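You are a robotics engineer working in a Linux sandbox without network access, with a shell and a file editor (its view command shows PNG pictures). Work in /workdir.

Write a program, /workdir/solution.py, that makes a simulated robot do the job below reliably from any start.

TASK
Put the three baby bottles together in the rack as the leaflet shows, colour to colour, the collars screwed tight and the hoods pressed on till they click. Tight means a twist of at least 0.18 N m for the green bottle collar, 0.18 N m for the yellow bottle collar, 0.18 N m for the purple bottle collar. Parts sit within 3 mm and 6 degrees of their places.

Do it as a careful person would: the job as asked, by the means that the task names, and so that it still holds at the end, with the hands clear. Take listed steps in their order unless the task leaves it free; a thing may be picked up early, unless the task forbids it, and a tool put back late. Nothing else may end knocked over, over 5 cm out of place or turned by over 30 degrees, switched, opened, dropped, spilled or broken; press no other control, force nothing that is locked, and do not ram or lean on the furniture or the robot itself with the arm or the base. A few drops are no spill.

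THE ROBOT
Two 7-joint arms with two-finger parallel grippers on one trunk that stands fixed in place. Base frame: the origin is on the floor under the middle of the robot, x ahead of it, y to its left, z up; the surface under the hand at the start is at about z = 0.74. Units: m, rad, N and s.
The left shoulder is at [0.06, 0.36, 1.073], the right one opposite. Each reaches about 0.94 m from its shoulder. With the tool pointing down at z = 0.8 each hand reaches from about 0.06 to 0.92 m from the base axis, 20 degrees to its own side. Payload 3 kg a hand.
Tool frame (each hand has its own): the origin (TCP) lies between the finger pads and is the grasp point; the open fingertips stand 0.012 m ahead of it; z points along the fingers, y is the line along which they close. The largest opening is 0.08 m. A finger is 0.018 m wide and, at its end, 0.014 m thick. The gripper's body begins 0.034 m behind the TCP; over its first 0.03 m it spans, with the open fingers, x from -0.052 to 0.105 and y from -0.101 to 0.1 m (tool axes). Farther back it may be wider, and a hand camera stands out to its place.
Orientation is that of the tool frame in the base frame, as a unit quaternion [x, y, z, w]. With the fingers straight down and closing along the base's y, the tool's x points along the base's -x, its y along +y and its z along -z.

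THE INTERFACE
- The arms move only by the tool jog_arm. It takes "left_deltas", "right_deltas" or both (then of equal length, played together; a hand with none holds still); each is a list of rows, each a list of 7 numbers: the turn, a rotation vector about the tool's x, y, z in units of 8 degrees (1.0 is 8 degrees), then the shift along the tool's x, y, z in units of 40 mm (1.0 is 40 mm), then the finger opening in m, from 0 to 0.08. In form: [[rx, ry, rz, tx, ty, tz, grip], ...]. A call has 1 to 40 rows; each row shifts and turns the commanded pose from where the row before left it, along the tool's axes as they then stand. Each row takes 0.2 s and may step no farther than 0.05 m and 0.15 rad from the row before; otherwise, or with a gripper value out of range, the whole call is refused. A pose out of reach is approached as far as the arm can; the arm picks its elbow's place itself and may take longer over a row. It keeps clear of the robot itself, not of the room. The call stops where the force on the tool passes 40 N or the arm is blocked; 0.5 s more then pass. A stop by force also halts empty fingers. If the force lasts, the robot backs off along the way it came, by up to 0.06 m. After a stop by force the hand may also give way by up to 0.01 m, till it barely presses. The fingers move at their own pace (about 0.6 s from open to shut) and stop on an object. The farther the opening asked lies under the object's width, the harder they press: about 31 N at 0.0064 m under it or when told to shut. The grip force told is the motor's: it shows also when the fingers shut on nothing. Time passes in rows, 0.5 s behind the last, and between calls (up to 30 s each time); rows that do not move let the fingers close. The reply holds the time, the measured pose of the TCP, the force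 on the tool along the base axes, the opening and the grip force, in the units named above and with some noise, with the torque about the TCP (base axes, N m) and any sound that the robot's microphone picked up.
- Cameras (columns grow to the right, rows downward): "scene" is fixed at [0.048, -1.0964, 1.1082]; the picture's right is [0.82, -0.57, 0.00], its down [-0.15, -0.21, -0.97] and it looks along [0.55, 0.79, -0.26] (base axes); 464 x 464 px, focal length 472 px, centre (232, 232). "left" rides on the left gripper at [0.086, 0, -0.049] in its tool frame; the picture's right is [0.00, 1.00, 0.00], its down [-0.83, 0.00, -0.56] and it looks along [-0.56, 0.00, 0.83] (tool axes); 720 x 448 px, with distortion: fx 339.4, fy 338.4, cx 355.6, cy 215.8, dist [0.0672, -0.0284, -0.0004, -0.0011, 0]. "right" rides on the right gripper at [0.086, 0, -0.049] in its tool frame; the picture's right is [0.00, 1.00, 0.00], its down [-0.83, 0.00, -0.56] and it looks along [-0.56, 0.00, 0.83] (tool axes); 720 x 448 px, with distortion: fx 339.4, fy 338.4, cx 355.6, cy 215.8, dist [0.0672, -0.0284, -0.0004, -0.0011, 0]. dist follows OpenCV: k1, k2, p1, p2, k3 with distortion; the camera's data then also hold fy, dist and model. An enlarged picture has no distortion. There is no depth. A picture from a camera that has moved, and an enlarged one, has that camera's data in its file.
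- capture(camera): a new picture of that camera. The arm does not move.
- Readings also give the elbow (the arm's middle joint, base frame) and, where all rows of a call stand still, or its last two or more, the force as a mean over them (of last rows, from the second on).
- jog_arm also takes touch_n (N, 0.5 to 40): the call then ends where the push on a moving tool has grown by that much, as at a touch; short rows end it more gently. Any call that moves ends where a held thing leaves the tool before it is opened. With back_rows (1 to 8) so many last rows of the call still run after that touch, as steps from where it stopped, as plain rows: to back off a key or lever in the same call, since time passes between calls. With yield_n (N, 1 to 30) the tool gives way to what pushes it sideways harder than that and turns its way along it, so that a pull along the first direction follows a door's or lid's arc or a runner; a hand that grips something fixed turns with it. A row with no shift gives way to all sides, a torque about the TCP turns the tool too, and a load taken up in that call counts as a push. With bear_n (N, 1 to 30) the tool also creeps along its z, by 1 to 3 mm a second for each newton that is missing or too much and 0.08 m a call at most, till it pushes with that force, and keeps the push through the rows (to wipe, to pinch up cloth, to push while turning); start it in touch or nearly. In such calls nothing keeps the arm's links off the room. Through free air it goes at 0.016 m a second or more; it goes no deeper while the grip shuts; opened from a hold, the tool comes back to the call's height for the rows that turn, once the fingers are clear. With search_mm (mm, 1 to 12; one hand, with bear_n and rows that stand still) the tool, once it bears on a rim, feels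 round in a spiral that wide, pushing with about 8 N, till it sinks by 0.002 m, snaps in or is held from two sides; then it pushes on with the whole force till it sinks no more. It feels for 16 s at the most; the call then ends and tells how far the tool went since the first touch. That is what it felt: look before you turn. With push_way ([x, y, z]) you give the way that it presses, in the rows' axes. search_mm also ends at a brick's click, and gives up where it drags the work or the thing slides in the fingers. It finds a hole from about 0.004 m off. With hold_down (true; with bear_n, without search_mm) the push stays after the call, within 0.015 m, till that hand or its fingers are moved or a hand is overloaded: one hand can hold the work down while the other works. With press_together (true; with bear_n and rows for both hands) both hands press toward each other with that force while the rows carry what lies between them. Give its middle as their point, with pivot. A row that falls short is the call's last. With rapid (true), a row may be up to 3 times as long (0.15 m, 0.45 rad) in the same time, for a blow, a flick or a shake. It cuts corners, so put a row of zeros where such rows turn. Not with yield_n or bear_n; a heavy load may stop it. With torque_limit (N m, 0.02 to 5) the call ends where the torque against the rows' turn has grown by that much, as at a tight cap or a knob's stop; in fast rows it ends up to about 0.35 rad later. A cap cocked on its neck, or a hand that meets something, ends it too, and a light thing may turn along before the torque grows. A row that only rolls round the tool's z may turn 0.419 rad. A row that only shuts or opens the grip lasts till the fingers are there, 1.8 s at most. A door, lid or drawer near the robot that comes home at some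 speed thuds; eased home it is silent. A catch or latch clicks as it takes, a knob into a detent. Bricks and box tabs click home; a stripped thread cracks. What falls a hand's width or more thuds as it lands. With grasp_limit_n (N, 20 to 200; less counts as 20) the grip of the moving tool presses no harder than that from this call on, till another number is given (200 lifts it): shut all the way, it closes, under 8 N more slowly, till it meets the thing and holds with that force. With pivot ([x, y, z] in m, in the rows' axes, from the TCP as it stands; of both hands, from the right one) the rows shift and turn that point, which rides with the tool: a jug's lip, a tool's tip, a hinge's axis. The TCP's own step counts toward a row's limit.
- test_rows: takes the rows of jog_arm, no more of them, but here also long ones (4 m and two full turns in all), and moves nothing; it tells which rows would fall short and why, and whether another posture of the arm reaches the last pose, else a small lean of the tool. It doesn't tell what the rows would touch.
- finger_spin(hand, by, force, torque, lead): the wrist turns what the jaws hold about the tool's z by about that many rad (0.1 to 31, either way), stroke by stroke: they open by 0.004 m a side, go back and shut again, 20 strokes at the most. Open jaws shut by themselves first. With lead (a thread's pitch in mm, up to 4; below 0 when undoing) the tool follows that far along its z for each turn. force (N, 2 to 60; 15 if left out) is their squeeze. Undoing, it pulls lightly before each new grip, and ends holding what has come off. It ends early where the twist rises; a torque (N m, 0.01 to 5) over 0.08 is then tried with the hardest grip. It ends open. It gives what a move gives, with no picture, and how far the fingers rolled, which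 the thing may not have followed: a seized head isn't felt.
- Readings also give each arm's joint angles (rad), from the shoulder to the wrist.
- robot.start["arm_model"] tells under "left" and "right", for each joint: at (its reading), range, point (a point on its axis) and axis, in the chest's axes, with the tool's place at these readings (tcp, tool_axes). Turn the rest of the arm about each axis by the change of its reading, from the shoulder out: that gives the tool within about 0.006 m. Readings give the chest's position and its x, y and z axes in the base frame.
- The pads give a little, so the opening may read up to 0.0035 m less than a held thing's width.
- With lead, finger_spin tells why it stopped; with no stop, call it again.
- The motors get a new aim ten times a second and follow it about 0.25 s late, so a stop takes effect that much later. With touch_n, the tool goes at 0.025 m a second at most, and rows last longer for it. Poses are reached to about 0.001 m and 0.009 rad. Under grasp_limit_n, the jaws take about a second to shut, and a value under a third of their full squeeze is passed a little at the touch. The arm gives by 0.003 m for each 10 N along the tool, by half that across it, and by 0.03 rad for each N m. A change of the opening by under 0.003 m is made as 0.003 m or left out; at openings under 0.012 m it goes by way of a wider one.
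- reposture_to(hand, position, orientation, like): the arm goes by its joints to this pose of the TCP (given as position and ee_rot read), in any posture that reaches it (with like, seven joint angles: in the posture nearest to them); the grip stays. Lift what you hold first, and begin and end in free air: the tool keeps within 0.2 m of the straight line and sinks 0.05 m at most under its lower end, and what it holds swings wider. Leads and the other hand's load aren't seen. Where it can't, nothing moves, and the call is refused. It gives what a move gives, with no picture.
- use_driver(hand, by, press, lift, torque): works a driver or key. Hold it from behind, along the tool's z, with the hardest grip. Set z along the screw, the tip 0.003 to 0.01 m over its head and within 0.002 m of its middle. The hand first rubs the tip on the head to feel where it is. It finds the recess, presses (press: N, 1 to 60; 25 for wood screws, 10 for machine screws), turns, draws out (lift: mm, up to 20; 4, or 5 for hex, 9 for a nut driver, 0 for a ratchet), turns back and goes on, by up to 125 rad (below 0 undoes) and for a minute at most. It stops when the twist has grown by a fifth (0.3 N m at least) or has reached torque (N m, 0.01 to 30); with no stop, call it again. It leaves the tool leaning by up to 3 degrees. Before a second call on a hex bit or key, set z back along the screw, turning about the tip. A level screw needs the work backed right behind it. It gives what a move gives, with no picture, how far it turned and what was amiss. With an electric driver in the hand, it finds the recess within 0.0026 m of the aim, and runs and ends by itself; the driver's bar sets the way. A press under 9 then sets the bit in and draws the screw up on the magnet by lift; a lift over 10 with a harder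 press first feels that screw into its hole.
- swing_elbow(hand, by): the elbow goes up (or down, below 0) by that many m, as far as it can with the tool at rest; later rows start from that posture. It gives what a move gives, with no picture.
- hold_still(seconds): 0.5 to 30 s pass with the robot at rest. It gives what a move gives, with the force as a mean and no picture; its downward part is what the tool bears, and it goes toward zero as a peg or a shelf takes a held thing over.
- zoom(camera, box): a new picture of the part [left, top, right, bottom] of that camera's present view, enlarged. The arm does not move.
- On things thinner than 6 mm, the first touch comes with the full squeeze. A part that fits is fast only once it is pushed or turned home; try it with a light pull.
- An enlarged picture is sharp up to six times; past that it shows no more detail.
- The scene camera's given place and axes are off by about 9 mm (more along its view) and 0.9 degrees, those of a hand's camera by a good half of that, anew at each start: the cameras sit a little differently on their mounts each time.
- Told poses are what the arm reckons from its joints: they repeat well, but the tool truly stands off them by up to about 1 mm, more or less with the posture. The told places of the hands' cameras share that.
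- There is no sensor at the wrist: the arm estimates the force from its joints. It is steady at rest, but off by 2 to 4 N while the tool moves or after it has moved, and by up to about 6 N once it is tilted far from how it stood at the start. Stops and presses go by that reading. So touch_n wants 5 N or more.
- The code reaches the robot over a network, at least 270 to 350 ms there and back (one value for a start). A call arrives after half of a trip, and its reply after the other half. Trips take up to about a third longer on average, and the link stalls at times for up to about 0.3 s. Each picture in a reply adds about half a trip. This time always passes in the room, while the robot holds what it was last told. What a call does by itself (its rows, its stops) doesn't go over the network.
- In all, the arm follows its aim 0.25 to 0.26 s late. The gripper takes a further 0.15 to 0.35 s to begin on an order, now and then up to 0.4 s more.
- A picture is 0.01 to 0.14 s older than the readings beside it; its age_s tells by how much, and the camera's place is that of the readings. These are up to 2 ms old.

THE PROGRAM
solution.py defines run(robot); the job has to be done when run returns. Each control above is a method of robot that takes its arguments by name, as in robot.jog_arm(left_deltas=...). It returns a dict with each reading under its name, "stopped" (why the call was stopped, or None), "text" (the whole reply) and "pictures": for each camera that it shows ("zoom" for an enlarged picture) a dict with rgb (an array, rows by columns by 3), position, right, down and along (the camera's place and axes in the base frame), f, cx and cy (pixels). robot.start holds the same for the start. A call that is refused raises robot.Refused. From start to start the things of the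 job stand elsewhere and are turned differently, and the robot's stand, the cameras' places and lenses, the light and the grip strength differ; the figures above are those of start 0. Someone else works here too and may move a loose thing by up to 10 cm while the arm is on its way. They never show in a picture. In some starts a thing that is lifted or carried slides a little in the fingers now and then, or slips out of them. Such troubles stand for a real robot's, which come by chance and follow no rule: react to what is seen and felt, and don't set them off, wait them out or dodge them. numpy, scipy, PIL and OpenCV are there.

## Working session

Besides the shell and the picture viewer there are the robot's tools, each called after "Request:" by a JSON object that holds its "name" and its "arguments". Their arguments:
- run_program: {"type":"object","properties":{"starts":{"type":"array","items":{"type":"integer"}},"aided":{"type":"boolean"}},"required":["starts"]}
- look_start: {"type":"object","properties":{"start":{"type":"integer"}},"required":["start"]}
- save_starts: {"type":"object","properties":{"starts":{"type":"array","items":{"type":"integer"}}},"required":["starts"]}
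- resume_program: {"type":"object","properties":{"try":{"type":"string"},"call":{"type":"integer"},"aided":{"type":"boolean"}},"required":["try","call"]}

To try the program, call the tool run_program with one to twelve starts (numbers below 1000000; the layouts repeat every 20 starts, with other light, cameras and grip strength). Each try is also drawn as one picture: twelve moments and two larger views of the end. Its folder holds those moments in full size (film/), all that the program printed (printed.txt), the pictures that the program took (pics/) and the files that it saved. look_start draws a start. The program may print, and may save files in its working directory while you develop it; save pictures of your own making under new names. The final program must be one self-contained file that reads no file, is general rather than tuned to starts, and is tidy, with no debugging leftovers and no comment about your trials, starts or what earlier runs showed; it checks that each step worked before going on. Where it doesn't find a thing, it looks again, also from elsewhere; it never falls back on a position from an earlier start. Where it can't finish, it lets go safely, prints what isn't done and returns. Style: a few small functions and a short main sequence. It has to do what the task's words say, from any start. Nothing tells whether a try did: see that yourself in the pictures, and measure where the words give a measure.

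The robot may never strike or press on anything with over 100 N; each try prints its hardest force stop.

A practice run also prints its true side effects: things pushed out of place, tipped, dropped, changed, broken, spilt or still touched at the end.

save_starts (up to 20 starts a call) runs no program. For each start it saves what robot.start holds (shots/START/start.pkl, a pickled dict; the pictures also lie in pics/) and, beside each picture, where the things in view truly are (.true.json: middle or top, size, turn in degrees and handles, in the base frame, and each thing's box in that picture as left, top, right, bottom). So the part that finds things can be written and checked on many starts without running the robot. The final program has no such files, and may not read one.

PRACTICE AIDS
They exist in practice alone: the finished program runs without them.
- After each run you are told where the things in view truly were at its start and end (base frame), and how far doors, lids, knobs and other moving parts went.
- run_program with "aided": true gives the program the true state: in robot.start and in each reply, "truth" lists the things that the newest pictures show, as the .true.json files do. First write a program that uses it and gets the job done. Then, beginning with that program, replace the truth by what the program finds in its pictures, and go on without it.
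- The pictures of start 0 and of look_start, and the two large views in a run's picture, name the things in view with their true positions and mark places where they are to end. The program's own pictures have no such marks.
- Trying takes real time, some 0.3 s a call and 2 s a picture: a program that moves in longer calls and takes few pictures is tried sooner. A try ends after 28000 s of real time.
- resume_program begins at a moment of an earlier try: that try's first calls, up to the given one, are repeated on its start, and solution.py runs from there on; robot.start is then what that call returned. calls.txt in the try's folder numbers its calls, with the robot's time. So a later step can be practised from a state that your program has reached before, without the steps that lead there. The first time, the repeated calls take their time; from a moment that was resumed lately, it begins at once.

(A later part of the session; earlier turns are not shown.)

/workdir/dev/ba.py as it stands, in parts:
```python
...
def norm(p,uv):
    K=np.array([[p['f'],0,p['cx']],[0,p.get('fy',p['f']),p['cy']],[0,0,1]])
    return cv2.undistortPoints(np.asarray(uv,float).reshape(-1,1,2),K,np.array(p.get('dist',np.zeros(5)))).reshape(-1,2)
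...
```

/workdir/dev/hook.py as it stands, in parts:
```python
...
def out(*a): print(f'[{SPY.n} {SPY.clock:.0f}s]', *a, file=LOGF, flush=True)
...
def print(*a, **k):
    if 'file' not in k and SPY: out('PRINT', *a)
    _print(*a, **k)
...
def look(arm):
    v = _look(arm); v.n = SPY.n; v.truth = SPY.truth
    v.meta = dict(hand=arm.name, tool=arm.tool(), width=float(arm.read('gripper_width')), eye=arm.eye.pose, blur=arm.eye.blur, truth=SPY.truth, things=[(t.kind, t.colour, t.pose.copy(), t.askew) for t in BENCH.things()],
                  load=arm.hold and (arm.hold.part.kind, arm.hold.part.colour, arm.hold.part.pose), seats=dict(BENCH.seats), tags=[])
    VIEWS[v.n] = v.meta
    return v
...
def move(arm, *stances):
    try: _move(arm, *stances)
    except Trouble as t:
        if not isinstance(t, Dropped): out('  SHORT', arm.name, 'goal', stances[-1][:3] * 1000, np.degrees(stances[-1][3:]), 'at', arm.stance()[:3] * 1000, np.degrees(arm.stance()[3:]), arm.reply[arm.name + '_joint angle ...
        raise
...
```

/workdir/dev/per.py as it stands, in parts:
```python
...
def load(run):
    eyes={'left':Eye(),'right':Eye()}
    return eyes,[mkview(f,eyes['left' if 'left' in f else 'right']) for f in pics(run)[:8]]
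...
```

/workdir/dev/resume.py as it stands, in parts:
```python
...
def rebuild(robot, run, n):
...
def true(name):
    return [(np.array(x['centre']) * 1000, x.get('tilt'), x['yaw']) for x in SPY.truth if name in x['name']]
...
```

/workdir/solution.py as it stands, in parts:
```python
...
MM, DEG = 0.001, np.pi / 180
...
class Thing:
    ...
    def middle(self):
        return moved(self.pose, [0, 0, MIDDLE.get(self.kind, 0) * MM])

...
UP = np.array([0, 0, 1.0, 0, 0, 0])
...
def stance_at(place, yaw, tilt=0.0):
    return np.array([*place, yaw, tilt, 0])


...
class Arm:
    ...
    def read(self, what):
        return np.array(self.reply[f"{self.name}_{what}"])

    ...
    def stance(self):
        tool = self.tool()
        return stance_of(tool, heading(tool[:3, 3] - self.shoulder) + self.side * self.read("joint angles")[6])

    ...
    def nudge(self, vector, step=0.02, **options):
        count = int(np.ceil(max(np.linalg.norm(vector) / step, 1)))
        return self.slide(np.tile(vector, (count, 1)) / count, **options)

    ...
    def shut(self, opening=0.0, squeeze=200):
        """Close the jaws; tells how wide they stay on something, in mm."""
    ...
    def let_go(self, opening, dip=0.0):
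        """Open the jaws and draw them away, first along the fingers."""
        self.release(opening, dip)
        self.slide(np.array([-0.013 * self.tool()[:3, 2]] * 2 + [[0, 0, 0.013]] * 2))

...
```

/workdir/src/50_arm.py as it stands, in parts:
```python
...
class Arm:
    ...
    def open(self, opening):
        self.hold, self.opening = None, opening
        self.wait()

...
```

```bash
cd /workdir; sed -n '/FAULT blue straw/,$p' runs/040_start126/log.txt | grep -v "  test" | cut -c1-190 | head -60; echo; sed -n '/FAULT purple ring/,$p' runs/040_start128/log.txt | grep -v "  test" | cut -c1-190 | head -24
```

```text
[317 625s] FAULT blue straw right [ 544.6 -244.6  903.8]
[318 627s] PRINT Trouble: the blue straw left the fingers
[331 657s] follow blue straw [ 702.9 -585.8  752.4] sup 1.00 seen 0.91 pic 331 err [-0.1  0.2  0.4] tilt 81.0/80
[335 664s] picked blue straw  right [ 754.4 -586.3  760.1] [ -0.6 -10.6   0.2] slant 70 open 48 cost 1.0 w 11.0
[339 675s]   STOP stopped in row 8 (right hand): touch [] {'touch_n': 6} [0.4918, 0.1598, 0.76] [1.1, -1.9, 1.1] 0.011
[339 675s] passed blue straw  right [491.8 159.8 760. ] [ 0.2 -9.8  0.2] slant 70 open 48 cost 1.0 w 11.0
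[344 682s] follow blue straw [440.  159.7 752.6] sup 1.00 seen 0.84 pic 344 err [-1.   0.7  0.6] tilt 81.0/80
[347 685s] follow blue straw [439.9 160.1 752.5] sup 0.95 seen 0.99 pic 347 err [-1.1  1.1  0.5] tilt 80.8/80
[351 692s] picked blue straw  right [493.9 160.5 761.1] [ -0.1 -35.9  -0.3] slant 45 open 48 cost 1.1 w 11.0
[356 698s] grip blue straw [-0.1  0.   0.3] lean 0.4 sup 0.98/1.00 pic 356 err [ 0.8  1.5 -0.5] tilt 0.7/2 | before err [ 0.7  1.5 -0.4] tilt 0.2/2 [ 0.  44.7  0. ]
[356 698s] aim green bottle off [0. 0. 0.] sup 0.10 seen 0.02 pic 356 err [ 0.4  0.5 -0. ] tilt 0.0/0 | load err [ 0.7  1.5 -0.4] tilt 0.2/2
[359 705s] entry [ 0.5 -0.1 -2.9] F [ 2.1  0.8 -0.7]
[360 708s] depth [-0.7 -0.6  0.2] F [ 1.  -1.6  6.1]
[366 715s] inspect blue straw off [-0.1  0.6  0. ] sup 0.39 seen 0.80 pic 366 err [0.3 1.1 0. ] tilt 0.0/0
[370 725s] follow blue straw [ 520.3 -589.1  751.5] sup 0.99 seen 0.99 pic 370 err [ 0.3 -0.1 -0.5] tilt 79.4/80
[374 732s] picked blue straw  right [ 524.3 -592.6  759.3] [-43.2  -0.7   0.1] slant -80 open 36 cost 1.4 w 6.1
[378 742s] passed blue straw  right [ 602.8 -635.4  759.8] [59.8 -0.5 -0.1] slant -80 open 36 cost 1.4 w 6.1
[383 748s] follow blue straw [ 600.2 -639.8  751.8] sup 0.99 seen 0.99 pic 383 err [ 0.2 -0.8 -0.2] tilt 79.3/80
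[386 757s] follow blue straw [ 600.7 -639.2  751.8] sup 0.88 seen 0.99 pic 386 err [ 0.7 -0.2 -0.2] tilt 79.9/80
[390 765s] picked blue straw  right [ 573.9 -686.2  762. ] [-120.   -39.7   -0.2] slant 40 open 48 cost 1.1 w 11.0
[395 774s] grip blue straw [ 0.1 -0.   0.9] lean 0.8 sup 0.92/0.99 pic 395 err [ 0.5  0.  -0.8] tilt 0.6/0 | before err [0.3 0.1 0. ] tilt 0.3/0 [-29.9  40.5   0.2]
[395 774s] aim yellow bottle off [0. 0. 0.] sup 0.40 seen 0.08 pic 395 err [0.7 0.5 0. ] tilt 0.0/0 | load err [0.3 0.1 0. ] tilt 0.3/0
[398 781s] entry [-0.6  0.7 -4.7] F [ 2.4  0.  -0.2]
[399 784s] depth [-0.  -0.6  0.5] F [ 1.7 -1.3  8.4]
[405 791s] inspect blue straw off [-0.5  0.5  0. ] sup 0.37 seen 0.87 pic 405 err [0.2 1.  0. ] tilt 0.0/0
[410 802s] follow yellow hood [ 421.4 -207.1  764. ] sup 0.87 seen 0.99 pic 410 err [-0.6  1.9  0. ] tilt 0.0/0
[414 809s] picked yellow hood  right [ 422.  -207.9  764.9] [-30.1  -0.1  -0. ] slant 0 open 66 cost 0.5 w 44.1
[418 816s]   STOP stopped in row 8 (right hand): touch [] {'touch_n': 6} [0.4213, -0.1801, 0.7646] [3.2, -0.3, 1.3] 0.0441
[418 816s] passed yellow hood  right [ 421.3 -180.1  764.6] [-0.2 -0.  -0. ] slant -0 open 66 cost 0.5 w 44.1
[423 822s] follow yellow hood [ 420.7 -180.   764. ] sup 0.92 seen 0.99 pic 423 err [-0.3  1.   0. ] tilt 0.0/0
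[427 834s] follow purple collar [ 410.9 -314.2  750. ] sup 1.00 seen 0.99 pic 427 
[431 842s] picked purple collar  right [ 411.  -314.3  757.4] [67.4 -0.3 -0.4] slant 0 open 66 cost 0.5 w 46.7
[436 850s]   STOP stopped in row 7 (right hand): touch [] {'touch_n': 6} [0.6003, -0.6394, 0.7573] [2.4, -1.1, -1.2] 0.0467
[436 850s] passed purple collar  right [ 600.3 -639.4  757.3] [ 0.2 -0.1  0.3] slant -0 open 66 cost 0.5 w 46.7
[441 856s] follow purple collar [ 600.5 -639.5  750. ] sup 1.00 seen 0.99 pic 441 
[446 870s] follow yellow hood [ 420.7 -179.7  764. ] sup 0.94 seen 0.99 pic 446 err [-0.3  1.3  0. ] tilt 0.0/0
[450 877s] picked yellow hood  right [ 421.2 -179.5  765.5] [-0.3 -0.3 -0.3] slant 0 open 66 cost 0.4 w 44.1
[454 884s]   STOP stopped in row 8 (right hand): touch [] {'touch_n': 6} [0.4205, -0.1798, 0.765] [2.0, -1.8, -0.4] 0.0441
[454 884s] passed yellow hood  right [ 420.5 -179.8  765. ] [0.2 0.  0.1] slant -0 open 66 cost 0.4 w 44.1
[459 890s] follow yellow hood [ 420.1 -179.9  764. ] sup 0.93 seen 0.99 pic 459 err [-0.9  1.1  0. ] tilt 0.0/0
[463 903s] follow yellow hood [ 421.  -181.2  764. ] sup 0.88 seen 0.99 pic 463 err [ 0.  -0.2  0. ] tilt 0.0/0
[467 910s] picked yellow hood  right [ 420.6 -182.2  764.6] [89.9 20.  -0.1] slant 20 open 66 cost 1.0 w 44.1
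[471 916s]   STOP stopped in row 7 (right hand): touch [] {'touch_n': 6} [0.4196, -0.181, 0.7645] [1.7, -0.6, -0.5] 0.0441
[471 916s] passed yellow hood  right [ 419.6 -181.   764.5] [89.9 19.7  0.2] slant 20 open 66 cost 1.0 w 44.1
[476 923s] follow yellow hood [ 419.6 -180.4  764. ] sup 0.81 seen 0.99 pic 476 err [ 0.6 -0.4  0. ] tilt 0.0/0
[480 936s] follow yellow hood [ 418.9 -179.3  764. ] sup 0.89 seen 0.99 pic 480 err [-0.1  0.7  0. ] tilt 0.0/0
[484 944s] picked yellow hood  right [ 419.4 -177.9  765.3] [ 82.4 -19.8  -0. ] slant -20 open 66 cost 1.6 w 45.2
[488 950s]   STOP stopped in row 7 (right hand): touch [] {'touch_n': 6} [0.4204, -0.1779, 0.7653] [2.0, -1.1, 0.0] 0.0452
[488 950s] passed yellow hood  right [ 420.4 -177.9  765.3] [ 90.1 -19.9  -0.3] slant -20 open 66 cost 1.6 w 45.2
[493 957s] follow yellow hood [ 420.2 -179.3  764. ] sup 0.83 seen 0.99 pic 493 err [0.2 0.7 0. ] tilt 0.0/0
[498 971s] follow yellow hood [ 419.9 -178.7  764. ] sup 0.95 seen 0.99 pic 498 err [-0.1  1.3  0. ] tilt 0.0/0
[502 978s] picked yellow hood  right [ 421.1 -178.7  764.8] [ -8. -20.  -0.] slant -20 open 66 cost 1.6 w 45.6
[506 987s]   STOP stopped in row 8 (right hand): touch [] {'touch_n': 6} [0.4203, -0.1778, 0.7646] [4.0, -1.6, -1.4] 0.0456
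[506 987s] passed yellow hood  right [ 420.3 -177.8  764.6] [ 89.9 -19.6  -0.2] slant -20 open 66 cost 1.6 w 45.6
[511 993s] follow yellow hood [ 420.  -179.1  764. ] sup 0.83 seen 0.99 pic 511 err [-0.   0.9 -0. ] tilt 0.0/0
[515 1006s] follow yellow hood [ 419.7 -178.8  764. ] sup 0.85 seen 0.99 pic 515 err [-0.3  1.2 -0. ] tilt 0.0/0
[519 1014s] picked yellow hood  right [ 418.6 -178.6  765.4] [-15.2  20.1   0. ] slant 20 open 66 cost 2.3 w 44.1
[523 1023s]   STOP stopped in row 8 (right hand): touch [] {'touch_n': 6} [0.4197, -0.1804, 0.7655] [2.4, 0.2, 0.6] 0.0441
[523 1023s] passed yellow hood  right [ 419.7 -180.4  765.5] [90.  20.  -0.3] slant 20 open 66 cost 2.3 w 44.1
[528 1029s] follow yellow hood [ 419.5 -179.6  764. ] sup 0.81 seen 0.99 pic 528 err [ 0.5 -0.6 -0. ] tilt 0.0/0

[225 442s] FAULT purple ring right [ 642.8 -163.8  934.7]
[226 444s] PRINT Trouble: the purple ring left the fingers
[238 470s] follow beige teat [530.7 -95.1 759. ] sup 0.00 seen 0.99 pic 238 err [ 30.7 -54.1   0. ] tilt 0.0/0
[238 470s] PRINT Trouble: the beige teat isn't where it was
[244 483s] follow beige teat [498.8 -40.  759. ] sup 0.94 seen 0.99 pic 244 err [-1.2  1.   0. ] tilt 0.0/0
[249 491s] picked beige teat  left [498.6 -40.  755.8] [-0.1  0.3 -0.3] slant 0 open 52 cost 0.5 w 21.4
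[250 492s]   STOP stopped in row 2 (left hand): the held thing left the tool [] {} [0.4987, -0.04, 0.7639] [-0.1, -1.5, -1.6] 0.0187
[253 497s]   STOP stopped in row 7 (left hand): touch [] {'touch_n': 6} [0.5399, 0.0602, 0.7606] [-0.3, -1.7, -1.0] 0.0211
[253 497s] passed beige teat  left [539.9  60.2 760.6] [-0.2  0.3  0. ] slant 0 open 52 cost 0.5 w 21.1
[258 503s] follow beige teat [540.6  61.3 759. ] sup 0.93 seen 0.99 pic 258 err [-1.4  1.3  0. ] tilt 0.0/0
[263 516s] follow yellow collar [ 531.4 -221.4  750. ] sup 0.99 seen 0.99 pic 263 err [ 0.4 -0.4  0. ] tilt 0.0/0
[267 524s] picked yellow collar  right [ 531.  -221.6  757.1] [90.2  0.3  0.2] slant 0 open 66 cost 0.5 w 46.9
[272 534s]   STOP stopped in row 8 (right hand): touch [] {'touch_n': 6} [0.5008, -0.18, 0.757] [-2.7, -0.6, -0.9] 0.0469
[272 534s] passed yellow collar  right [ 500.8 -180.   757. ] [-0.2  0.7 -0.3] slant 0 open 66 cost 0.5 w 46.9
[277 541s] follow yellow collar [ 500.9 -179.9  750. ] sup 1.00 seen 0.99 pic 277 err [-0.1 -0.9  0. ] tilt 0.0/0
[281 550s] follow yellow collar [ 500.6 -179.9  750. ] sup 0.99 seen 0.99 pic 281 err [-0.4 -0.9  0. ] tilt 0.0/0
[285 557s] picked yellow collar  right [ 500.3 -179.8  756.5] [-0.  0.  0.] slant 0 open 66 cost 0.4 w 46.9
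[290 564s]   STOP stopped in row 8 (right hand): touch [] {'touch_n': 6} [0.5004, -0.1798, 0.7564] [-1.6, -0.4, -2.0] 0.0469
[290 564s] passed yellow collar  right [ 500.4 -179.8  756.4] [0. 0. 0.] slant 0 open 66 cost 0.4 w 46.9
[295 570s] follow yellow collar [ 501.  -179.6  750. ] sup 0.99 seen 0.99 pic 295 err [-0.  -0.6  0. ] tilt 0.0/0
[299 579s] follow yellow collar [ 501. -180.  750.] sup 1.00 seen 0.99 pic 299 err [-0. -1.  0.] tilt 0.0/0
[303 586s] picked yellow collar  right [ 500.3 -181.3  756.7] [75.  20.  -0.1] slant 20 open 66 cost 1.0 w 45.9
[307 595s]   STOP stopped in row 8 (right hand): touch [] {'touch_n': 6} [0.4987, -0.1813, 0.7567] [-0.9, 0.4, -0.4] 0.0459
[307 595s] passed yellow collar  right [ 498.7 -181.3  756.7] [ 0.1 18.4 -0.1] slant 20 open 66 cost 1.0 w 45.9
```

```bash
cd /workdir; cat dev/vw.py; sed -n '/FAULT beige teat/,/no teat/p' runs/040_start131/log.txt | grep -v "  test" | cut -c1-190 | head -40; sed -n '/\[1426 /,$p' runs/040_start127/log.txt | cut -c1-220 | awk '!/  test/ || c++<4'
```

```text
import sys,time,pickle;sys.path[:0]=['/workdir/dev']
exec(open('/workdir/dev/per.py').read())
def LOG(*a): pass
exec(''.join(open(f).read() for f in sorted(glob.glob('/workdir/src/[5-9]*.py'))))
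_M={}
def metas(run):
    if run not in _M: _M[run]=pickle.load(open(f'/workdir/runs/{run}/views.pkl','rb'))
    return _M[run]
def getview(run,n,eye=None):
    M=metas(run);m=M[n];fs=pics('/workdir/runs/'+run);ns=sorted(M)
    f=fs[len(fs)-len(ns)+ns.index(n)]
    p=pic(f);v=View(p,eye or Eye(m['eye'],m['blur']),m['tool'],m['width']);v.pic=p;v.meta=m;v.file=f;v.tool=m['tool'];v.n=n;v.run=run
    return v
def true_of(v,t):
    c=[x for x in v.meta['truth'] if t.kind in x['name'] and (t.kind!='bottle' or 'baby' in x['name']) and (t.colour in x['name'] or t.kind in('teat','straw'))]
    return min(c,key=lambda x:np.linalg.norm(t.middle()-x['centre'])) if c else None
def tagged(v): return [Thing(k,c,p) for _,k,c,p in v.meta['tags']]
def allthings(v): return [Thing(*t) for t in v.meta['things']]
def crop(v,things,s=3,pad=30,**k):
    im=draw(v,things,s,**k);q=np.vstack([v.project(t.corners())[0] for t in things]);a=np.maximum(q.min(0)-pad,0);b=np.minimum(q.max(0)+pad,v.shape[::-1])
    a,b=(a*s).astype(int),(b*s).astype(int);return im[a[1]:b[1],a[0]:b[0]]
def sheet(ims,cols,cw,ch,out='/tmp/v.png',labels=None):
    rows=(len(ims)+cols-1)//cols;M=np.zeros((rows*ch,cols*cw,3),np.uint8)
    for k,i in enumerate(ims):
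        if not i.size: continue
        s=min(cw/i.shape[1],ch/i.shape[0]);i=cv2.resize(i,None,fx=s,fy=s,interpolation=cv2.INTER_AREA)[:ch,:cw].copy()
        if labels: cv2.putText(i,str(labels[k]),(3,14),0,.5,(0,255,255),1)
        r,c=divmod(k,cols);M[r*ch:r*ch+i.shape[0],c*cw:c*cw+i.shape[1]]=i
    cv2.imwrite(out,M)
if sys.argv[0].endswith("vw.py"):
    run=sys.argv[1];full='-f' in sys.argv;ns=[int(a) for a in sys.argv[2:] if a[0]!='-'];ims=[]
    for n in ns:
        v=getview(run,n);T=tagged(v)
        ims.append(draw(v,(allthings(v) if '-a' in sys.argv else T),2) if full or not T else crop(v,T))
    if full: sheet(ims,1 if len(ns)==1 else 2,*((1440,896) if len(ns)==1 else (720,448)),labels=ns)
    else: sheet(ims,min(3,len(ns)),480,480,labels=ns)
class Fake:
    def __init__(s,start): s.start=pickle.load(open(f'/workdir/shots/{start%20}/start.pkl','rb'))
    def test_rows(s,**k): return {'text':''}
def getbench(run,n=None):
    M=metas(run);m=M[n or max(M)];b=Bench(Fake(int(run.split('start')[1].split('_')[0])))
    T=[Thing(*t) for t in m['things']];b.fixtures=[t for t in T if t.kind not in MIDDLE];b.rack=b.fixtures[0];b.seats=m['seats']
    for t in T:
        if t.kind in MIDDLE: next((b.stacks[c] for c,s in b.seats.items() if np.linalg.norm((t.middle()-s[:3,3])[:2])<.01),b.loose).append(t)
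    b.fitter=b.arms[1];b.safe_area=cv2.convexHull(np.float32([t.middle()[:2] for t in b.things()]))
    return b
def plan_map(b,marks=(),out='/tmp/v.png'):
    r=Relief(b.things());im=cv2.applyColorMap((np.clip((r.top-TABLE)/.13,0,1)*215+40*(r.top>0)).astype('u1'),cv2.COLORMAP_JET);im[r.top==0]=0
    for m in marks: cv2.circle(im,tuple(int(c[0]) for c in r.cells(np.array([m])))[::-1],3,(255,255,255),1)
    cv2.imwrite(out,cv2.resize(im[80:460,120:760][::-1,::-1],None,fx=2,fy=2,interpolation=cv2.INTER_NEAREST))
[373 721s] FAULT beige teat right [ 504.9 -206.   888.9]
[374 723s] PRINT Trouble: the beige teat left the fingers
[385 747s] follow beige teat [373.8  73.6 759. ] sup 0.92 seen 0.99 pic 385 err [-0.2 -0.4  0. ] tilt 0.0/0
[390 756s] picked beige teat  right [374.3  73.3 755.6] [52.2  0.  -0.3] slant 0 open 52 cost 0.8 w 21.3
[391 757s]   STOP stopped in row 2 (right hand): the held thing left the tool [] {} [0.3745, 0.0733, 0.7643] [0.4, 0.4, -1.7] 0.0213
[393 760s]   STOP stopped in row 9 (right hand): the held thing left the tool ['heard: thud'] {} [0.5583, -0.1149, 0.9167] [-1.8, 0.5, -1.5] 0.0199
[393 760s] PRINT Trouble: the beige teat left the fingers
[438 876s] follow beige teat [ 517.  -218.8  751. ] sup 1.00 seen 0.99 pic 438 err [0.  0.2 0. ] tilt 109.5/109
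[443 885s] picked beige teat  right [ 511.3 -219.2  756.3] [ 4.8  0.3 -0.1] slant 110 open 52 cost 8.6 w 23.8
[447 894s] passed beige teat  right [420.3 -67.9 762.1] [89.8 31.6 -0.5] slant 110 open 52 cost 8.6 w 23.4
[452 901s] follow beige teat [420.  -52.7 759. ] sup 0.14 seen 0.99 pic 452 err [-1.  -5.7  8. ] tilt 0.0/109
[464 931s] follow beige teat [421.4 -48.1 749.7] sup 0.67 seen 0.99 pic 464 err [ 0.4 -1.1 -1.3] tilt 109.6/109
[469 939s] picked beige teat ASKEW left [420.9 -49.8 760.4] [-89.9  29.7   2. ] slant -80 open 52 cost 2.6 w 21.3
[473 951s]   STOP stopped in row 8 (left hand): touch [] {'touch_n': 6} [0.484, 0.1279, 0.7648] [0.2, 2.0, -2.1] 0.0217
[473 951s] passed beige teat ASKEW left [484.  127.9 764.8] [ 59.7 -54.9  -0. ] slant -80 open 52 cost 2.6 w 21.7
[478 958s] follow beige teat [482.  123.9 759. ] sup 0.76 seen 0.99 pic 478 err [-1.  -1.1 -0. ] tilt 0.0/0
[482 969s] follow beige teat [483.1 125.4 759. ] sup 0.88 seen 0.99 pic 482 err [ 0.1  0.4 -0. ] tilt 0.0/0
[487 978s] picked beige teat  right [482.8 125.6 756.4] [52.8  0.  -0. ] slant 0 open 52 cost 0.6 w 22.0
[488 979s]   STOP stopped in row 3 (right hand): the held thing left the tool [] {} [0.483, 0.1252, 0.773] [-0.2, -0.3, -1.1] 0.0178
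[490 983s] PRINT Trouble: the beige teat left the fingers
[534 1091s] follow beige teat [484.  126.1 759. ] sup 0.98 seen 0.99 pic 534 err [-0.   0.1  0. ] tilt 0.0/0
[539 1101s]   STOP stopped in row 1 (right hand): the held thing left the tool [] {'grasp_limit_n': 20} [0.4834, 0.1266, 0.7563] [-0.8, -1.3, 0.7] 0.0178
[540 1102s] picked beige teat  right [483.4 126.6 756.3] [-29.7   0.1   0. ] slant 0 open 52 cost 1.5 w 21.7
[544 1108s] aim blue straw off [-0. -0.  0.] sup 1.00 seen 0.71 pic 544 err [-0.6  0.3  0. ] tilt 0.0/0 | load err [ 0.3 -0.7  0.2] tilt 0.3/0
[547 1112s] entry [ 0.5 -0.6 -4.2] F [-0.5 -0.7 -0.6]
[548 1121s] depth [0.6 0.5 2. ] F [-1.8 -0.4  8. ]
[554 1128s] inspect beige teat off [-0.9 -0.2  0. ] sup 0.97 seen 0.99 pic 554 err [ 0.6  0.  -0. ] tilt 0.0/0
[593 1222s] PRINT Trouble: no teat for the yellow bottle is to be seen
[1426 2898s] PRINT Trouble: no collar for the yellow bottle is to be seen
[1430 2913s] follow green hood [ 908.9 -483.7  764. ] sup 0.95 seen 0.99 pic 1430 err [-0.1  1.3  0. ] tilt 0.0/0
[1434 2921s] picked green hood  right [ 906.2 -483.4  763.5] [179.9 -49.9  -0. ] slant -50 open 66 cost 1.9 w 44.7
[1438 2930s]   STOP stopped in row 7 (right hand): touch [] {'touch_n': 6} [0.5789, -0.1381, 0.7636] [-3.0, 0.1, 2.0] 0.0447
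[1438 2930s] passed green hood  right [ 578.9 -138.1  763.6] [120.  -49.9  -0.4] slant -50 open 66 cost 1.9 w 44.7
[1443 2936s] follow green hood [ 580.2 -138.9  764. ] sup 0.65 seen 0.99 pic 1443 err [0.2 1.1 0. ] tilt 0.0/0
[1446 2944s] follow green hood [ 579.6 -139.   764. ] sup 0.66 seen 0.99 pic 1446 err [-0.4  1.   0. ] tilt 0.0/0
[1450 2953s] picked green hood  right [ 579.7 -139.1  765.4] [-52.3   0.    0. ] slant 0 open 66 cost 0.5 w 44.1
[1452 2954s]   test right hand would fall short: row 2, 3 (row 2: joint 1 at its end (1 is at the shoulder); short by 0.036 m and 0.105 rad; another posture of the arm reaches the last pose)
[1453 2954s]   test right hand would fall short: row 2, 3 (row 2: joint 1 at its end (1 is at the shoulder); short by 0.036 m and 0.14 rad; another posture of the arm reaches the last pose)
[1454 2954s]   test right hand would fall short: row 3, 4 (row 3: joint 1 at its end (1 is at the shoulder); short by 0.036 m and 0.175 rad; another posture of the arm reaches the last pose)
[1455 2954s]   test right hand would fall short: row 3, 4 (row 3: joint 1 at its end (1 is at the shoulder); short by 0.036 m and 0.209 rad; another posture of the arm reaches the last pose)
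[1466 2954s] PRINT Trouble: the green hood can't be brought to the rack in this hold
[1469 2965s]   STOP stopped in row 7 (right hand): touch [] {'touch_n': 6} [0.5804, -0.1402, 0.7652] [-0.9, 0.4, 2.1] 0.0441
[1469 2965s] passed green hood  right [ 580.4 -140.2  765.2] [-0.3 -0.2 -0. ] slant 0 open 66 cost 0.5 w 44.1
[1474 2971s] follow green hood [ 580.2 -140.3  764. ] sup 0.75 seen 0.99 pic 1474 err [-0.8  0.7  0. ] tilt 0.0/0
[1477 2974s] follow green hood [ 580.1 -140.3  764. ] sup 0.65 seen 0.99 pic 1477 err [-0.9  0.7  0. ] tilt 0.0/0
[1481 2982s] picked green hood  right [ 579.8 -140.3  764.9] [37.4  0.4 -0.3] slant 0 open 66 cost 1.1 w 44.7
[1497 2984s] PRINT Trouble: the green hood can't be brought to the rack in this hold
[1497 2984s] PRINT Trouble: stuck
[1500 2994s]   STOP stopped in row 7 (right hand): touch [] {'touch_n': 6} [0.58, -0.1394, 0.7648] [-1.3, 0.5, 2.0] 0.0447
[1500 2994s] passed green hood  right [ 580.  -139.4  764.8] [0.5 0.2 0.1] slant 0 open 66 cost 1.1 w 44.7
[1505 3000s] follow green hood [ 579.8 -140.5  764. ] sup 0.71 seen 0.99 pic 1505 err [-1.2  0.5  0. ] tilt 0.0/0
[1506 3005s] PRINT Not done: the green bottle, from its hood on
[1506 3005s] PRINT Not done: the yellow bottle, from its collar on
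[1506 3005s] PRINT Not done: the purple bottle, from its hood on
[1506 3005s] end real 4191 cpu 78
```

```bash
cd /workdir; cat > /tmp/x.py <<'E'
def _run(robot):
    b = rebuild(robot, '040_start131', 385); arm = b.fitter; arm.opening = 0.052
    part = min((p for p in b.loose if p.kind == 'teat'), key=lambda p: np.linalg.norm(p.middle()[:2] - [.3738, .0736]))
    yaw = arm.stance()[3]
    def z(): arm.look(); return min(true('teat'), key=lambda t: np.linalg.norm(t[0] - arm.read('position') * 1000))
    for closing, lim in [(20.5, 20), (0, 20), (17, 20), (0, 30)] * 3:
        c = z()[0] / 1000; st = stance_at((c[0], c[1], .756), yaw)
        arm.move(st + UP * .03); arm.nudge(st[:3] - arm.read('position'), step=.005)
        w = arm.shut(closing * MM, lim); R = ['%.1f/%.1f%s' % (w, arm.read('gripper_force'), '!' * bool(arm.reply['stopped']))]
        for v in ([0, 0, .012], [.04, 0, 0], [-.04, 0, 0], [0, .03, 0], [0, -.03, 0]):
            arm.nudge(v, step=.02); R.append('%.1f/%.1f%s' % (arm.read('gripper_width') * 1000, arm.read('gripper_force'), '!' * bool(arm.reply['stopped'])))
        t = z(); out(closing, lim, *R, 'rel z %.1f' % (t[0][2] - arm.read('position')[2] * 1000), t[1])
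        arm.nudge(st[:3] - arm.read('position'), step=.004, touch_n=6); arm.let_go(.052)
E
cat src/*.py dev/hook.py dev/resume.py /tmp/x.py > solution.py
```

```text
(no output)
```

Request:
{"name": "resume_program", "arguments": {"try": "040_start131", "call": 385, "aided": true}}

```text
start 131: the program ran to its end; ended at 1018 s after 187 calls; force stops 0; side effects: none; picture: runs/041_start131/film.png
truly, at the start (base frame, m): green banded baby bottle middle [0.714, 0.215, 0.799], turned 113.0 degrees; green handle ring middle [0.477, 0.094, 0.765], turned 110.0 degrees; vent straw middle [0.452, -0.321, 0.752], turned 90.0 degrees; bottle teat middle [0.414, -0.009, 0.759], turned -41.0 degrees; yellow banded baby bottle middle [0.622, 0.123, 0.799], turned -34.0 degrees; yellow handle ring middle [0.636, 0.393, 0.765], turned -5.0 degrees; vent straw middle [0.688, -0.431, 0.776], turned -106.0 degrees; bottle teat middle [0.374, 0.074, 0.759], turned 113.0 degrees; purple banded baby bottle middle [0.619, 0.229, 0.799], turned -64.0 degrees; purple handle ring middle [0.491, 0.233, 0.765], turned 151.0 degrees; vent straw middle [0.434, -0.603, 0.752], turned -169.0 degrees; bottle teat middle [0.476, -0.224, 0.759], turned -63.0 degrees; green bottle collar middle [0.514, -0.393, 0.75], turned 7.0 degrees; green bottle hood middle [0.372, -0.415, 0.764], turned -32.0 degrees; yellow bottle collar middle [0.349, -0.335, 0.75], turned 85.0 degrees; yellow bottle hood middle [0.472, -0.477, 0.764], turned 20.0 degrees
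truly, at the end (base frame, m): green banded baby bottle middle [0.591, -0.025, 0.807], turned 120.0 degrees; yellow banded baby bottle middle [0.591, -0.149, 0.807], turned -12.0 degrees; yellow handle ring middle [0.592, -0.148, 0.827], turned 86.0 degrees; bottle teat middle [0.351, 0.067, 0.759], turned 96.0 degrees; purple banded baby bottle middle [0.592, -0.275, 0.807], turned -45.0 degrees; purple handle ring middle [0.592, -0.275, 0.827], turned -90.0 degrees; bottle rack middle [0.585, -0.15, 0.755], turned -90.0 degrees
```

```bash
cd /workdir; grep -v STOP runs/041_start131/log.txt | cut -c1-300; python dev/vw.py 040_start131 $(python - <<'E'
import pickle
M=pickle.load(open('/workdir/runs/040_start131/views.pkl','rb'))
print(*[k for k in M if 394<k<412][:4])
E
) -f -a
```

```text
[11 761s] 20.5 20 21.3/11.5 21.7/8.1 21.7/7.9 21.7/7.4 21.7/7.5 21.7/7.5 rel z 2.5 0
[26 784s] 0 20 21.3/17.3 18.5/19.2 18.5/18.9 18.5/18.2 14.0/0.1! 0.0/30.5 rel z -10.6 1
[42 807s] 17 20 19.9/15.9 19.2/18.0 19.2/18.5 19.2/17.5 19.2/17.0 19.2/18.1 rel z 3.6 0
[57 829s] 0 30 19.9/20.7 17.8/25.7 17.8/25.5 17.8/25.9 17.8/25.6 17.8/25.1 rel z 2.4 1
[74 854s] 20.5 20 21.7/6.2 21.7/6.2 21.7/6.0 21.7/5.9 21.7/5.6 21.7/7.0 rel z 2.7 0
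[89 877s] 0 20 20.6/18.0 18.5/17.8 18.5/18.3 19.2/0.2 9.5/19.3 8.8/18.4 rel z -13.9 6
[105 899s] 17 20 21.3/16.2 19.9/18.6 19.9/18.3 19.9/18.3 19.9/17.9 19.9/18.6 rel z 3.0 0
[120 921s] 0 30 19.2/23.3 19.2/22.9 19.2/22.8 19.2/22.8 19.2/22.6 19.2/22.7 rel z 2.9 0
[136 944s] 20.5 20 21.7/12.1 20.6/2.6! 22.4/10.2 22.0/9.1 22.0/8.6 22.0/9.4 rel z 1.8 0
[151 965s] 0 20 23.1/9.3 19.9/19.0 19.9/18.5 19.9/18.8 19.9/18.5 19.9/19.0 rel z 3.0 0
[167 987s] 17 20 20.6/15.4 19.9/17.9 19.9/17.6 19.9/17.5 19.9/17.8 19.9/17.7 rel z 2.5 0
[182 1009s] 0 30 19.2/22.7 19.2/22.7 19.2/22.2 19.2/22.2 19.2/22.6 19.2/22.0 rel z 3.1 0
[187 1018s] end real 316 cpu 2
```

View /tmp/v.png

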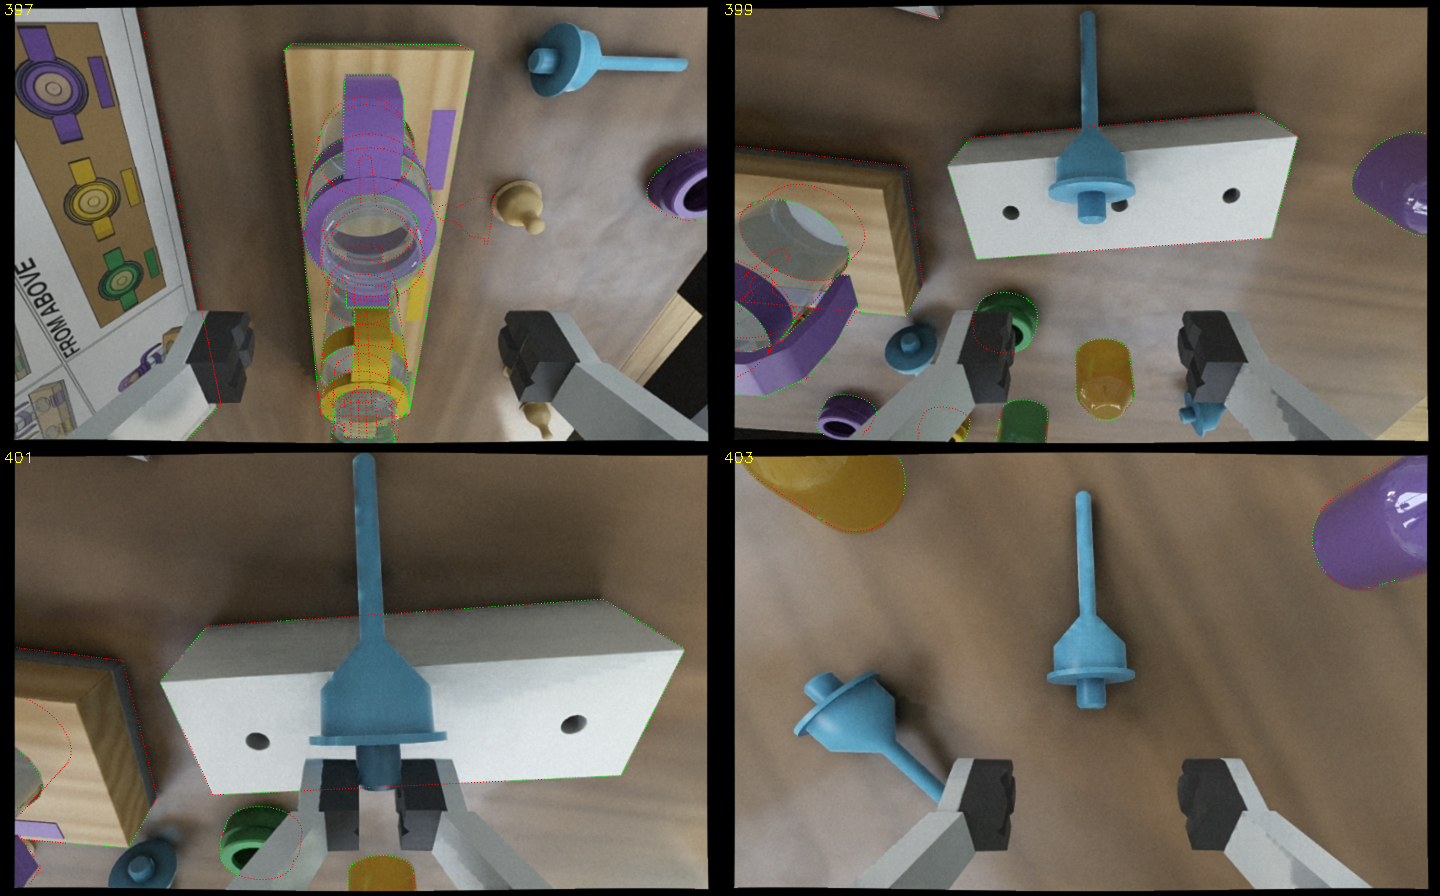

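```bash
cd /workdir; ls runs/040_start131/pics/*.png | wc -l; ls runs/040_start131/pics/ | sed -n '1,8p;$p'; python -c "
import pickle;print(len(pickle.load(open('runs/040_start131/views.pkl','rb'))), len(pickle.load(open('runs/040_start130/views.pkl','rb'))))"; ls runs/040_start130/pics/*.png | wc -l; grep -n "def pics" -A3 dev/*.py | head
sed -i 's/\[(20.5, 20), (0, 20), (17, 20), (0, 30)\] \* 3/[(17, 20), (17, 200), (0, 30), (0, 200), (22, 200)] * 9/' /tmp/x.py; cat src/*.py dev/hook.py dev/resume.py /tmp/x.py > solution.py
```

```text
313
000_left.json
000_left.png
000_right.json
000_right.png
000_scene.json
000_scene.png
006_left.json
006_left.png
991_right.png
310 86
89
dev/data.py:5:def pics(run): return [f for f in sorted(glob.glob(run+'/pics/*.png')) if '/000_' not in f]
dev/data.py-6-def truth(s):
dev/data.py-7-    T={}
dev/data.py-8-    for f in glob.glob(f'/workdir/shots/{s%20}/**/*.true.json',recursive=True):
```

Request:
{"name": "resume_program", "arguments": {"try": "040_start131", "call": 385, "aided": true}}

```text
start 131: the program ran to its end; ended at 1747 s after 706 calls; force stops 0; side effects: none; picture: runs/042_start131/film.png
truly, at the start (base frame, m): green banded baby bottle middle [0.714, 0.215, 0.799], turned 113.0 degrees; green handle ring middle [0.477, 0.094, 0.765], turned 110.0 degrees; vent straw middle [0.452, -0.321, 0.752], turned 90.0 degrees; bottle teat middle [0.414, -0.009, 0.759], turned -41.0 degrees; yellow banded baby bottle middle [0.622, 0.123, 0.799], turned -34.0 degrees; yellow handle ring middle [0.636, 0.393, 0.765], turned -5.0 degrees; vent straw middle [0.688, -0.431, 0.776], turned -106.0 degrees; bottle teat middle [0.374, 0.074, 0.759], turned 113.0 degrees; purple banded baby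 bottle middle [0.619, 0.229, 0.799], turned -64.0 degrees; purple handle ring middle [0.491, 0.233, 0.765], turned 151.0 degrees; vent straw middle [0.434, -0.603, 0.752], turned -169.0 degrees; bottle teat middle [0.476, -0.224, 0.759], turned -63.0 degrees; green bottle collar middle [0.514, -0.393, 0.75], turned 7.0 degrees; green bottle hood middle [0.372, -0.415, 0.764], turned -32.0 degrees; yellow bottle collar middle [0.349, -0.335, 0.75], turned 85.0 degrees; yellow bottle hood middle [0.472, -0.477, 0.764], turned 20.0 degrees
truly, at the end (base frame, m): bottle teat middle [0.367, 0.079, 0.759], turned 120.0 degrees; bottle rack middle [0.585, -0.15, 0.755], turned -90.0 degrees
```

```bash
cd /workdir; grep -v STOP runs/042_start131/log.txt | cut -d' ' -f3- | sort -s -n -k1,1 -k2,2 | cut -c1-120
```

```text
end real 1319 cpu 5
0 30 18.9/21.2 17.8/24.3 17.8/24.1 17.8/24.3 17.8/23.9 17.8/24.3 rel z 3.1 0
0 30 18.5/26.4 17.8/24.2 17.8/24.1 17.8/24.4 17.8/24.0 17.8/23.8 rel z 2.9 0
0 30 19.2/16.2 18.2/23.4 18.2/23.1 18.2/23.1 18.2/22.8 18.2/22.9 rel z 2.6 0
0 30 18.2/23.8 18.2/22.7 18.2/22.2 18.2/22.7 18.2/22.7 18.2/23.0 rel z 3.6 0
0 30 18.2/24.8 17.8/24.1 17.8/23.6 17.8/24.0 17.8/24.6 17.8/23.5 rel z 1.7 0
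0 30 17.8/23.5 17.8/23.8 17.8/24.1 17.8/24.4 17.8/24.0 17.8/24.4 rel z 2.8 0
0 30 18.5/20.5 17.8/25.6 17.8/25.0 17.8/25.5 17.8/25.2 17.8/25.2 rel z 3.7 1
0 30 19.2/15.6 18.2/22.6 18.2/22.5 18.2/22.0 18.2/23.6 18.2/22.6 rel z 2.9 0
0 30 17.8/24.1 17.8/24.2 17.8/23.3 17.8/24.2 17.8/24.2 17.8/24.0 rel z 2.5 0
0 200 17.1/40.4 16.8/39.1 16.8/39.9 16.8/39.7 16.8/40.0 16.8/40.3 rel z 3.4 0
0 200 16.8/39.8 16.8/39.7 16.8/40.3 16.8/40.0 16.8/39.6 16.8/39.9 rel z 2.4 0
0 200 17.1/40.0 17.1/39.7 17.1/40.3 17.1/39.8 17.1/39.5 17.1/40.1 rel z 3.3 0
0 200 16.8/40.1 16.8/40.1 16.8/39.7 16.8/40.0 16.8/40.1 16.8/39.9 rel z 2.5 0
0 200 16.8/40.2 16.8/40.2 16.8/40.2 16.8/39.7 16.8/39.7 16.8/40.4 rel z 2.9 0
0 200 16.8/39.9 16.8/39.8 16.8/39.5 16.8/39.7 16.8/40.5 16.8/39.5 rel z 2.7 0
0 200 17.1/39.6 16.8/39.8 16.8/40.1 16.8/39.9 16.8/40.1 16.8/40.0 rel z 3.4 0
0 200 17.1/39.8 16.8/40.3 16.8/40.0 16.8/40.0 16.8/39.8 16.8/40.2 rel z 3.3 0
0 200 16.8/40.4 16.8/39.6 16.8/39.7 16.8/39.9 16.8/40.0 16.8/40.1 rel z 3.1 0
17 20 20.3/16.5 19.2/16.8 19.2/17.2 19.2/16.7 19.2/17.1 19.2/17.0 rel z 2.4 0
17 20 19.6/17.1 19.2/16.0 19.2/16.5 19.2/16.2 19.2/15.7 19.2/16.2 rel z 3.2 0
17 20 19.6/16.1 19.2/14.2 19.2/14.2 19.2/14.6 19.2/14.8 19.2/14.5 rel z 2.2 0
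17 20 19.9/13.1 18.9/15.5 18.9/15.7 18.9/15.4 18.9/15.4 18.9/15.4 rel z 2.9 0
17 20 19.9/16.8 18.9/16.0 18.9/16.5 18.9/16.8 18.9/16.2 18.9/16.2 rel z 2.2 0
17 20 19.9/16.3 18.9/16.0 18.9/15.8 18.9/16.8 18.9/16.9 18.9/16.6 rel z 3.2 0
17 20 19.2/16.3 19.2/15.8 19.2/15.3 19.2/15.2 19.2/15.4 19.2/15.6 rel z 2.4 0
17 20 20.3/11.7 18.9/16.1 18.9/16.9 18.9/15.7 18.9/16.4 18.9/16.3 rel z 1.9 0
17 20 19.9/17.2 18.9/16.4 18.9/16.8 18.9/15.8 18.9/16.2 18.9/16.0 rel z 2.9 0
17 200 18.9/16.5 18.9/15.8 18.9/16.4 18.9/16.0 18.9/16.2 18.9/16.1 rel z 2.5 0
17 200 18.5/19.7 19.2/14.5 19.2/15.0 19.2/14.7 19.2/14.7 19.2/14.8 rel z 3.0 0
17 200 18.9/15.9 18.9/17.0 18.9/16.2 18.9/16.0 18.9/17.0 18.9/16.5 rel z 2.9 0
17 200 19.2/14.4 19.2/14.3 19.2/14.0 19.2/15.1 19.2/14.8 19.2/14.9 rel z 2.0 0
17 200 19.6/13.8 18.9/15.7 18.9/16.0 18.9/15.8 18.9/15.5 18.9/15.3 rel z 2.4 0
17 200 19.2/14.8 19.2/15.0 19.2/14.5 19.2/14.9 19.2/15.8 19.2/14.9 rel z 3.0 0
17 200 18.9/16.0 18.9/15.4 18.9/15.6 18.9/15.9 18.9/15.5 18.9/15.8 rel z 2.4 0
17 200 19.2/14.7 19.2/14.3 19.2/14.8 19.2/14.8 19.2/14.9 19.2/14.7 rel z 3.0 0
17 200 18.5/19.0 19.2/15.2 19.2/14.7 19.2/15.3 19.2/14.8 19.2/14.7 rel z 3.2 0
22 200 22.7/4.7 22.7/4.0 22.7/4.0 22.7/4.5 22.7/4.0 22.7/4.2 rel z 2.9 0
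22 200 22.7/4.8 22.7/4.1 22.7/4.0 22.7/4.8 22.7/4.1 22.7/4.1 rel z 2.1 0
22 200 22.7/4.4 22.7/4.8 22.7/4.3 22.7/4.4 22.7/4.7 22.7/3.8 rel z 2.5 0
22 200 22.7/4.5 22.7/4.2 22.7/3.9 22.7/4.7 22.7/4.0 22.7/4.6 rel z 2.4 0
22 200 22.7/4.3 22.7/4.1 22.7/4.2 22.7/4.9 22.7/4.3 22.7/4.5 rel z 2.6 0
22 200 21.3/6.5 21.3/7.5 21.3/7.0 21.3/6.8 21.3/7.0 21.3/7.1 rel z 3.3 0
22 200 22.7/4.5 22.7/3.7 22.7/4.5 22.7/4.6 22.7/4.0 22.7/4.2 rel z 2.9 0
22 200 22.7/4.2 22.7/4.5 22.7/4.3 22.7/4.7 22.7/4.0 22.7/4.4 rel z 2.9 0
22 200 22.7/4.4 22.7/4.1 22.7/4.4 22.7/4.0 22.7/4.6 22.7/3.8 rel z 2.2 0
```

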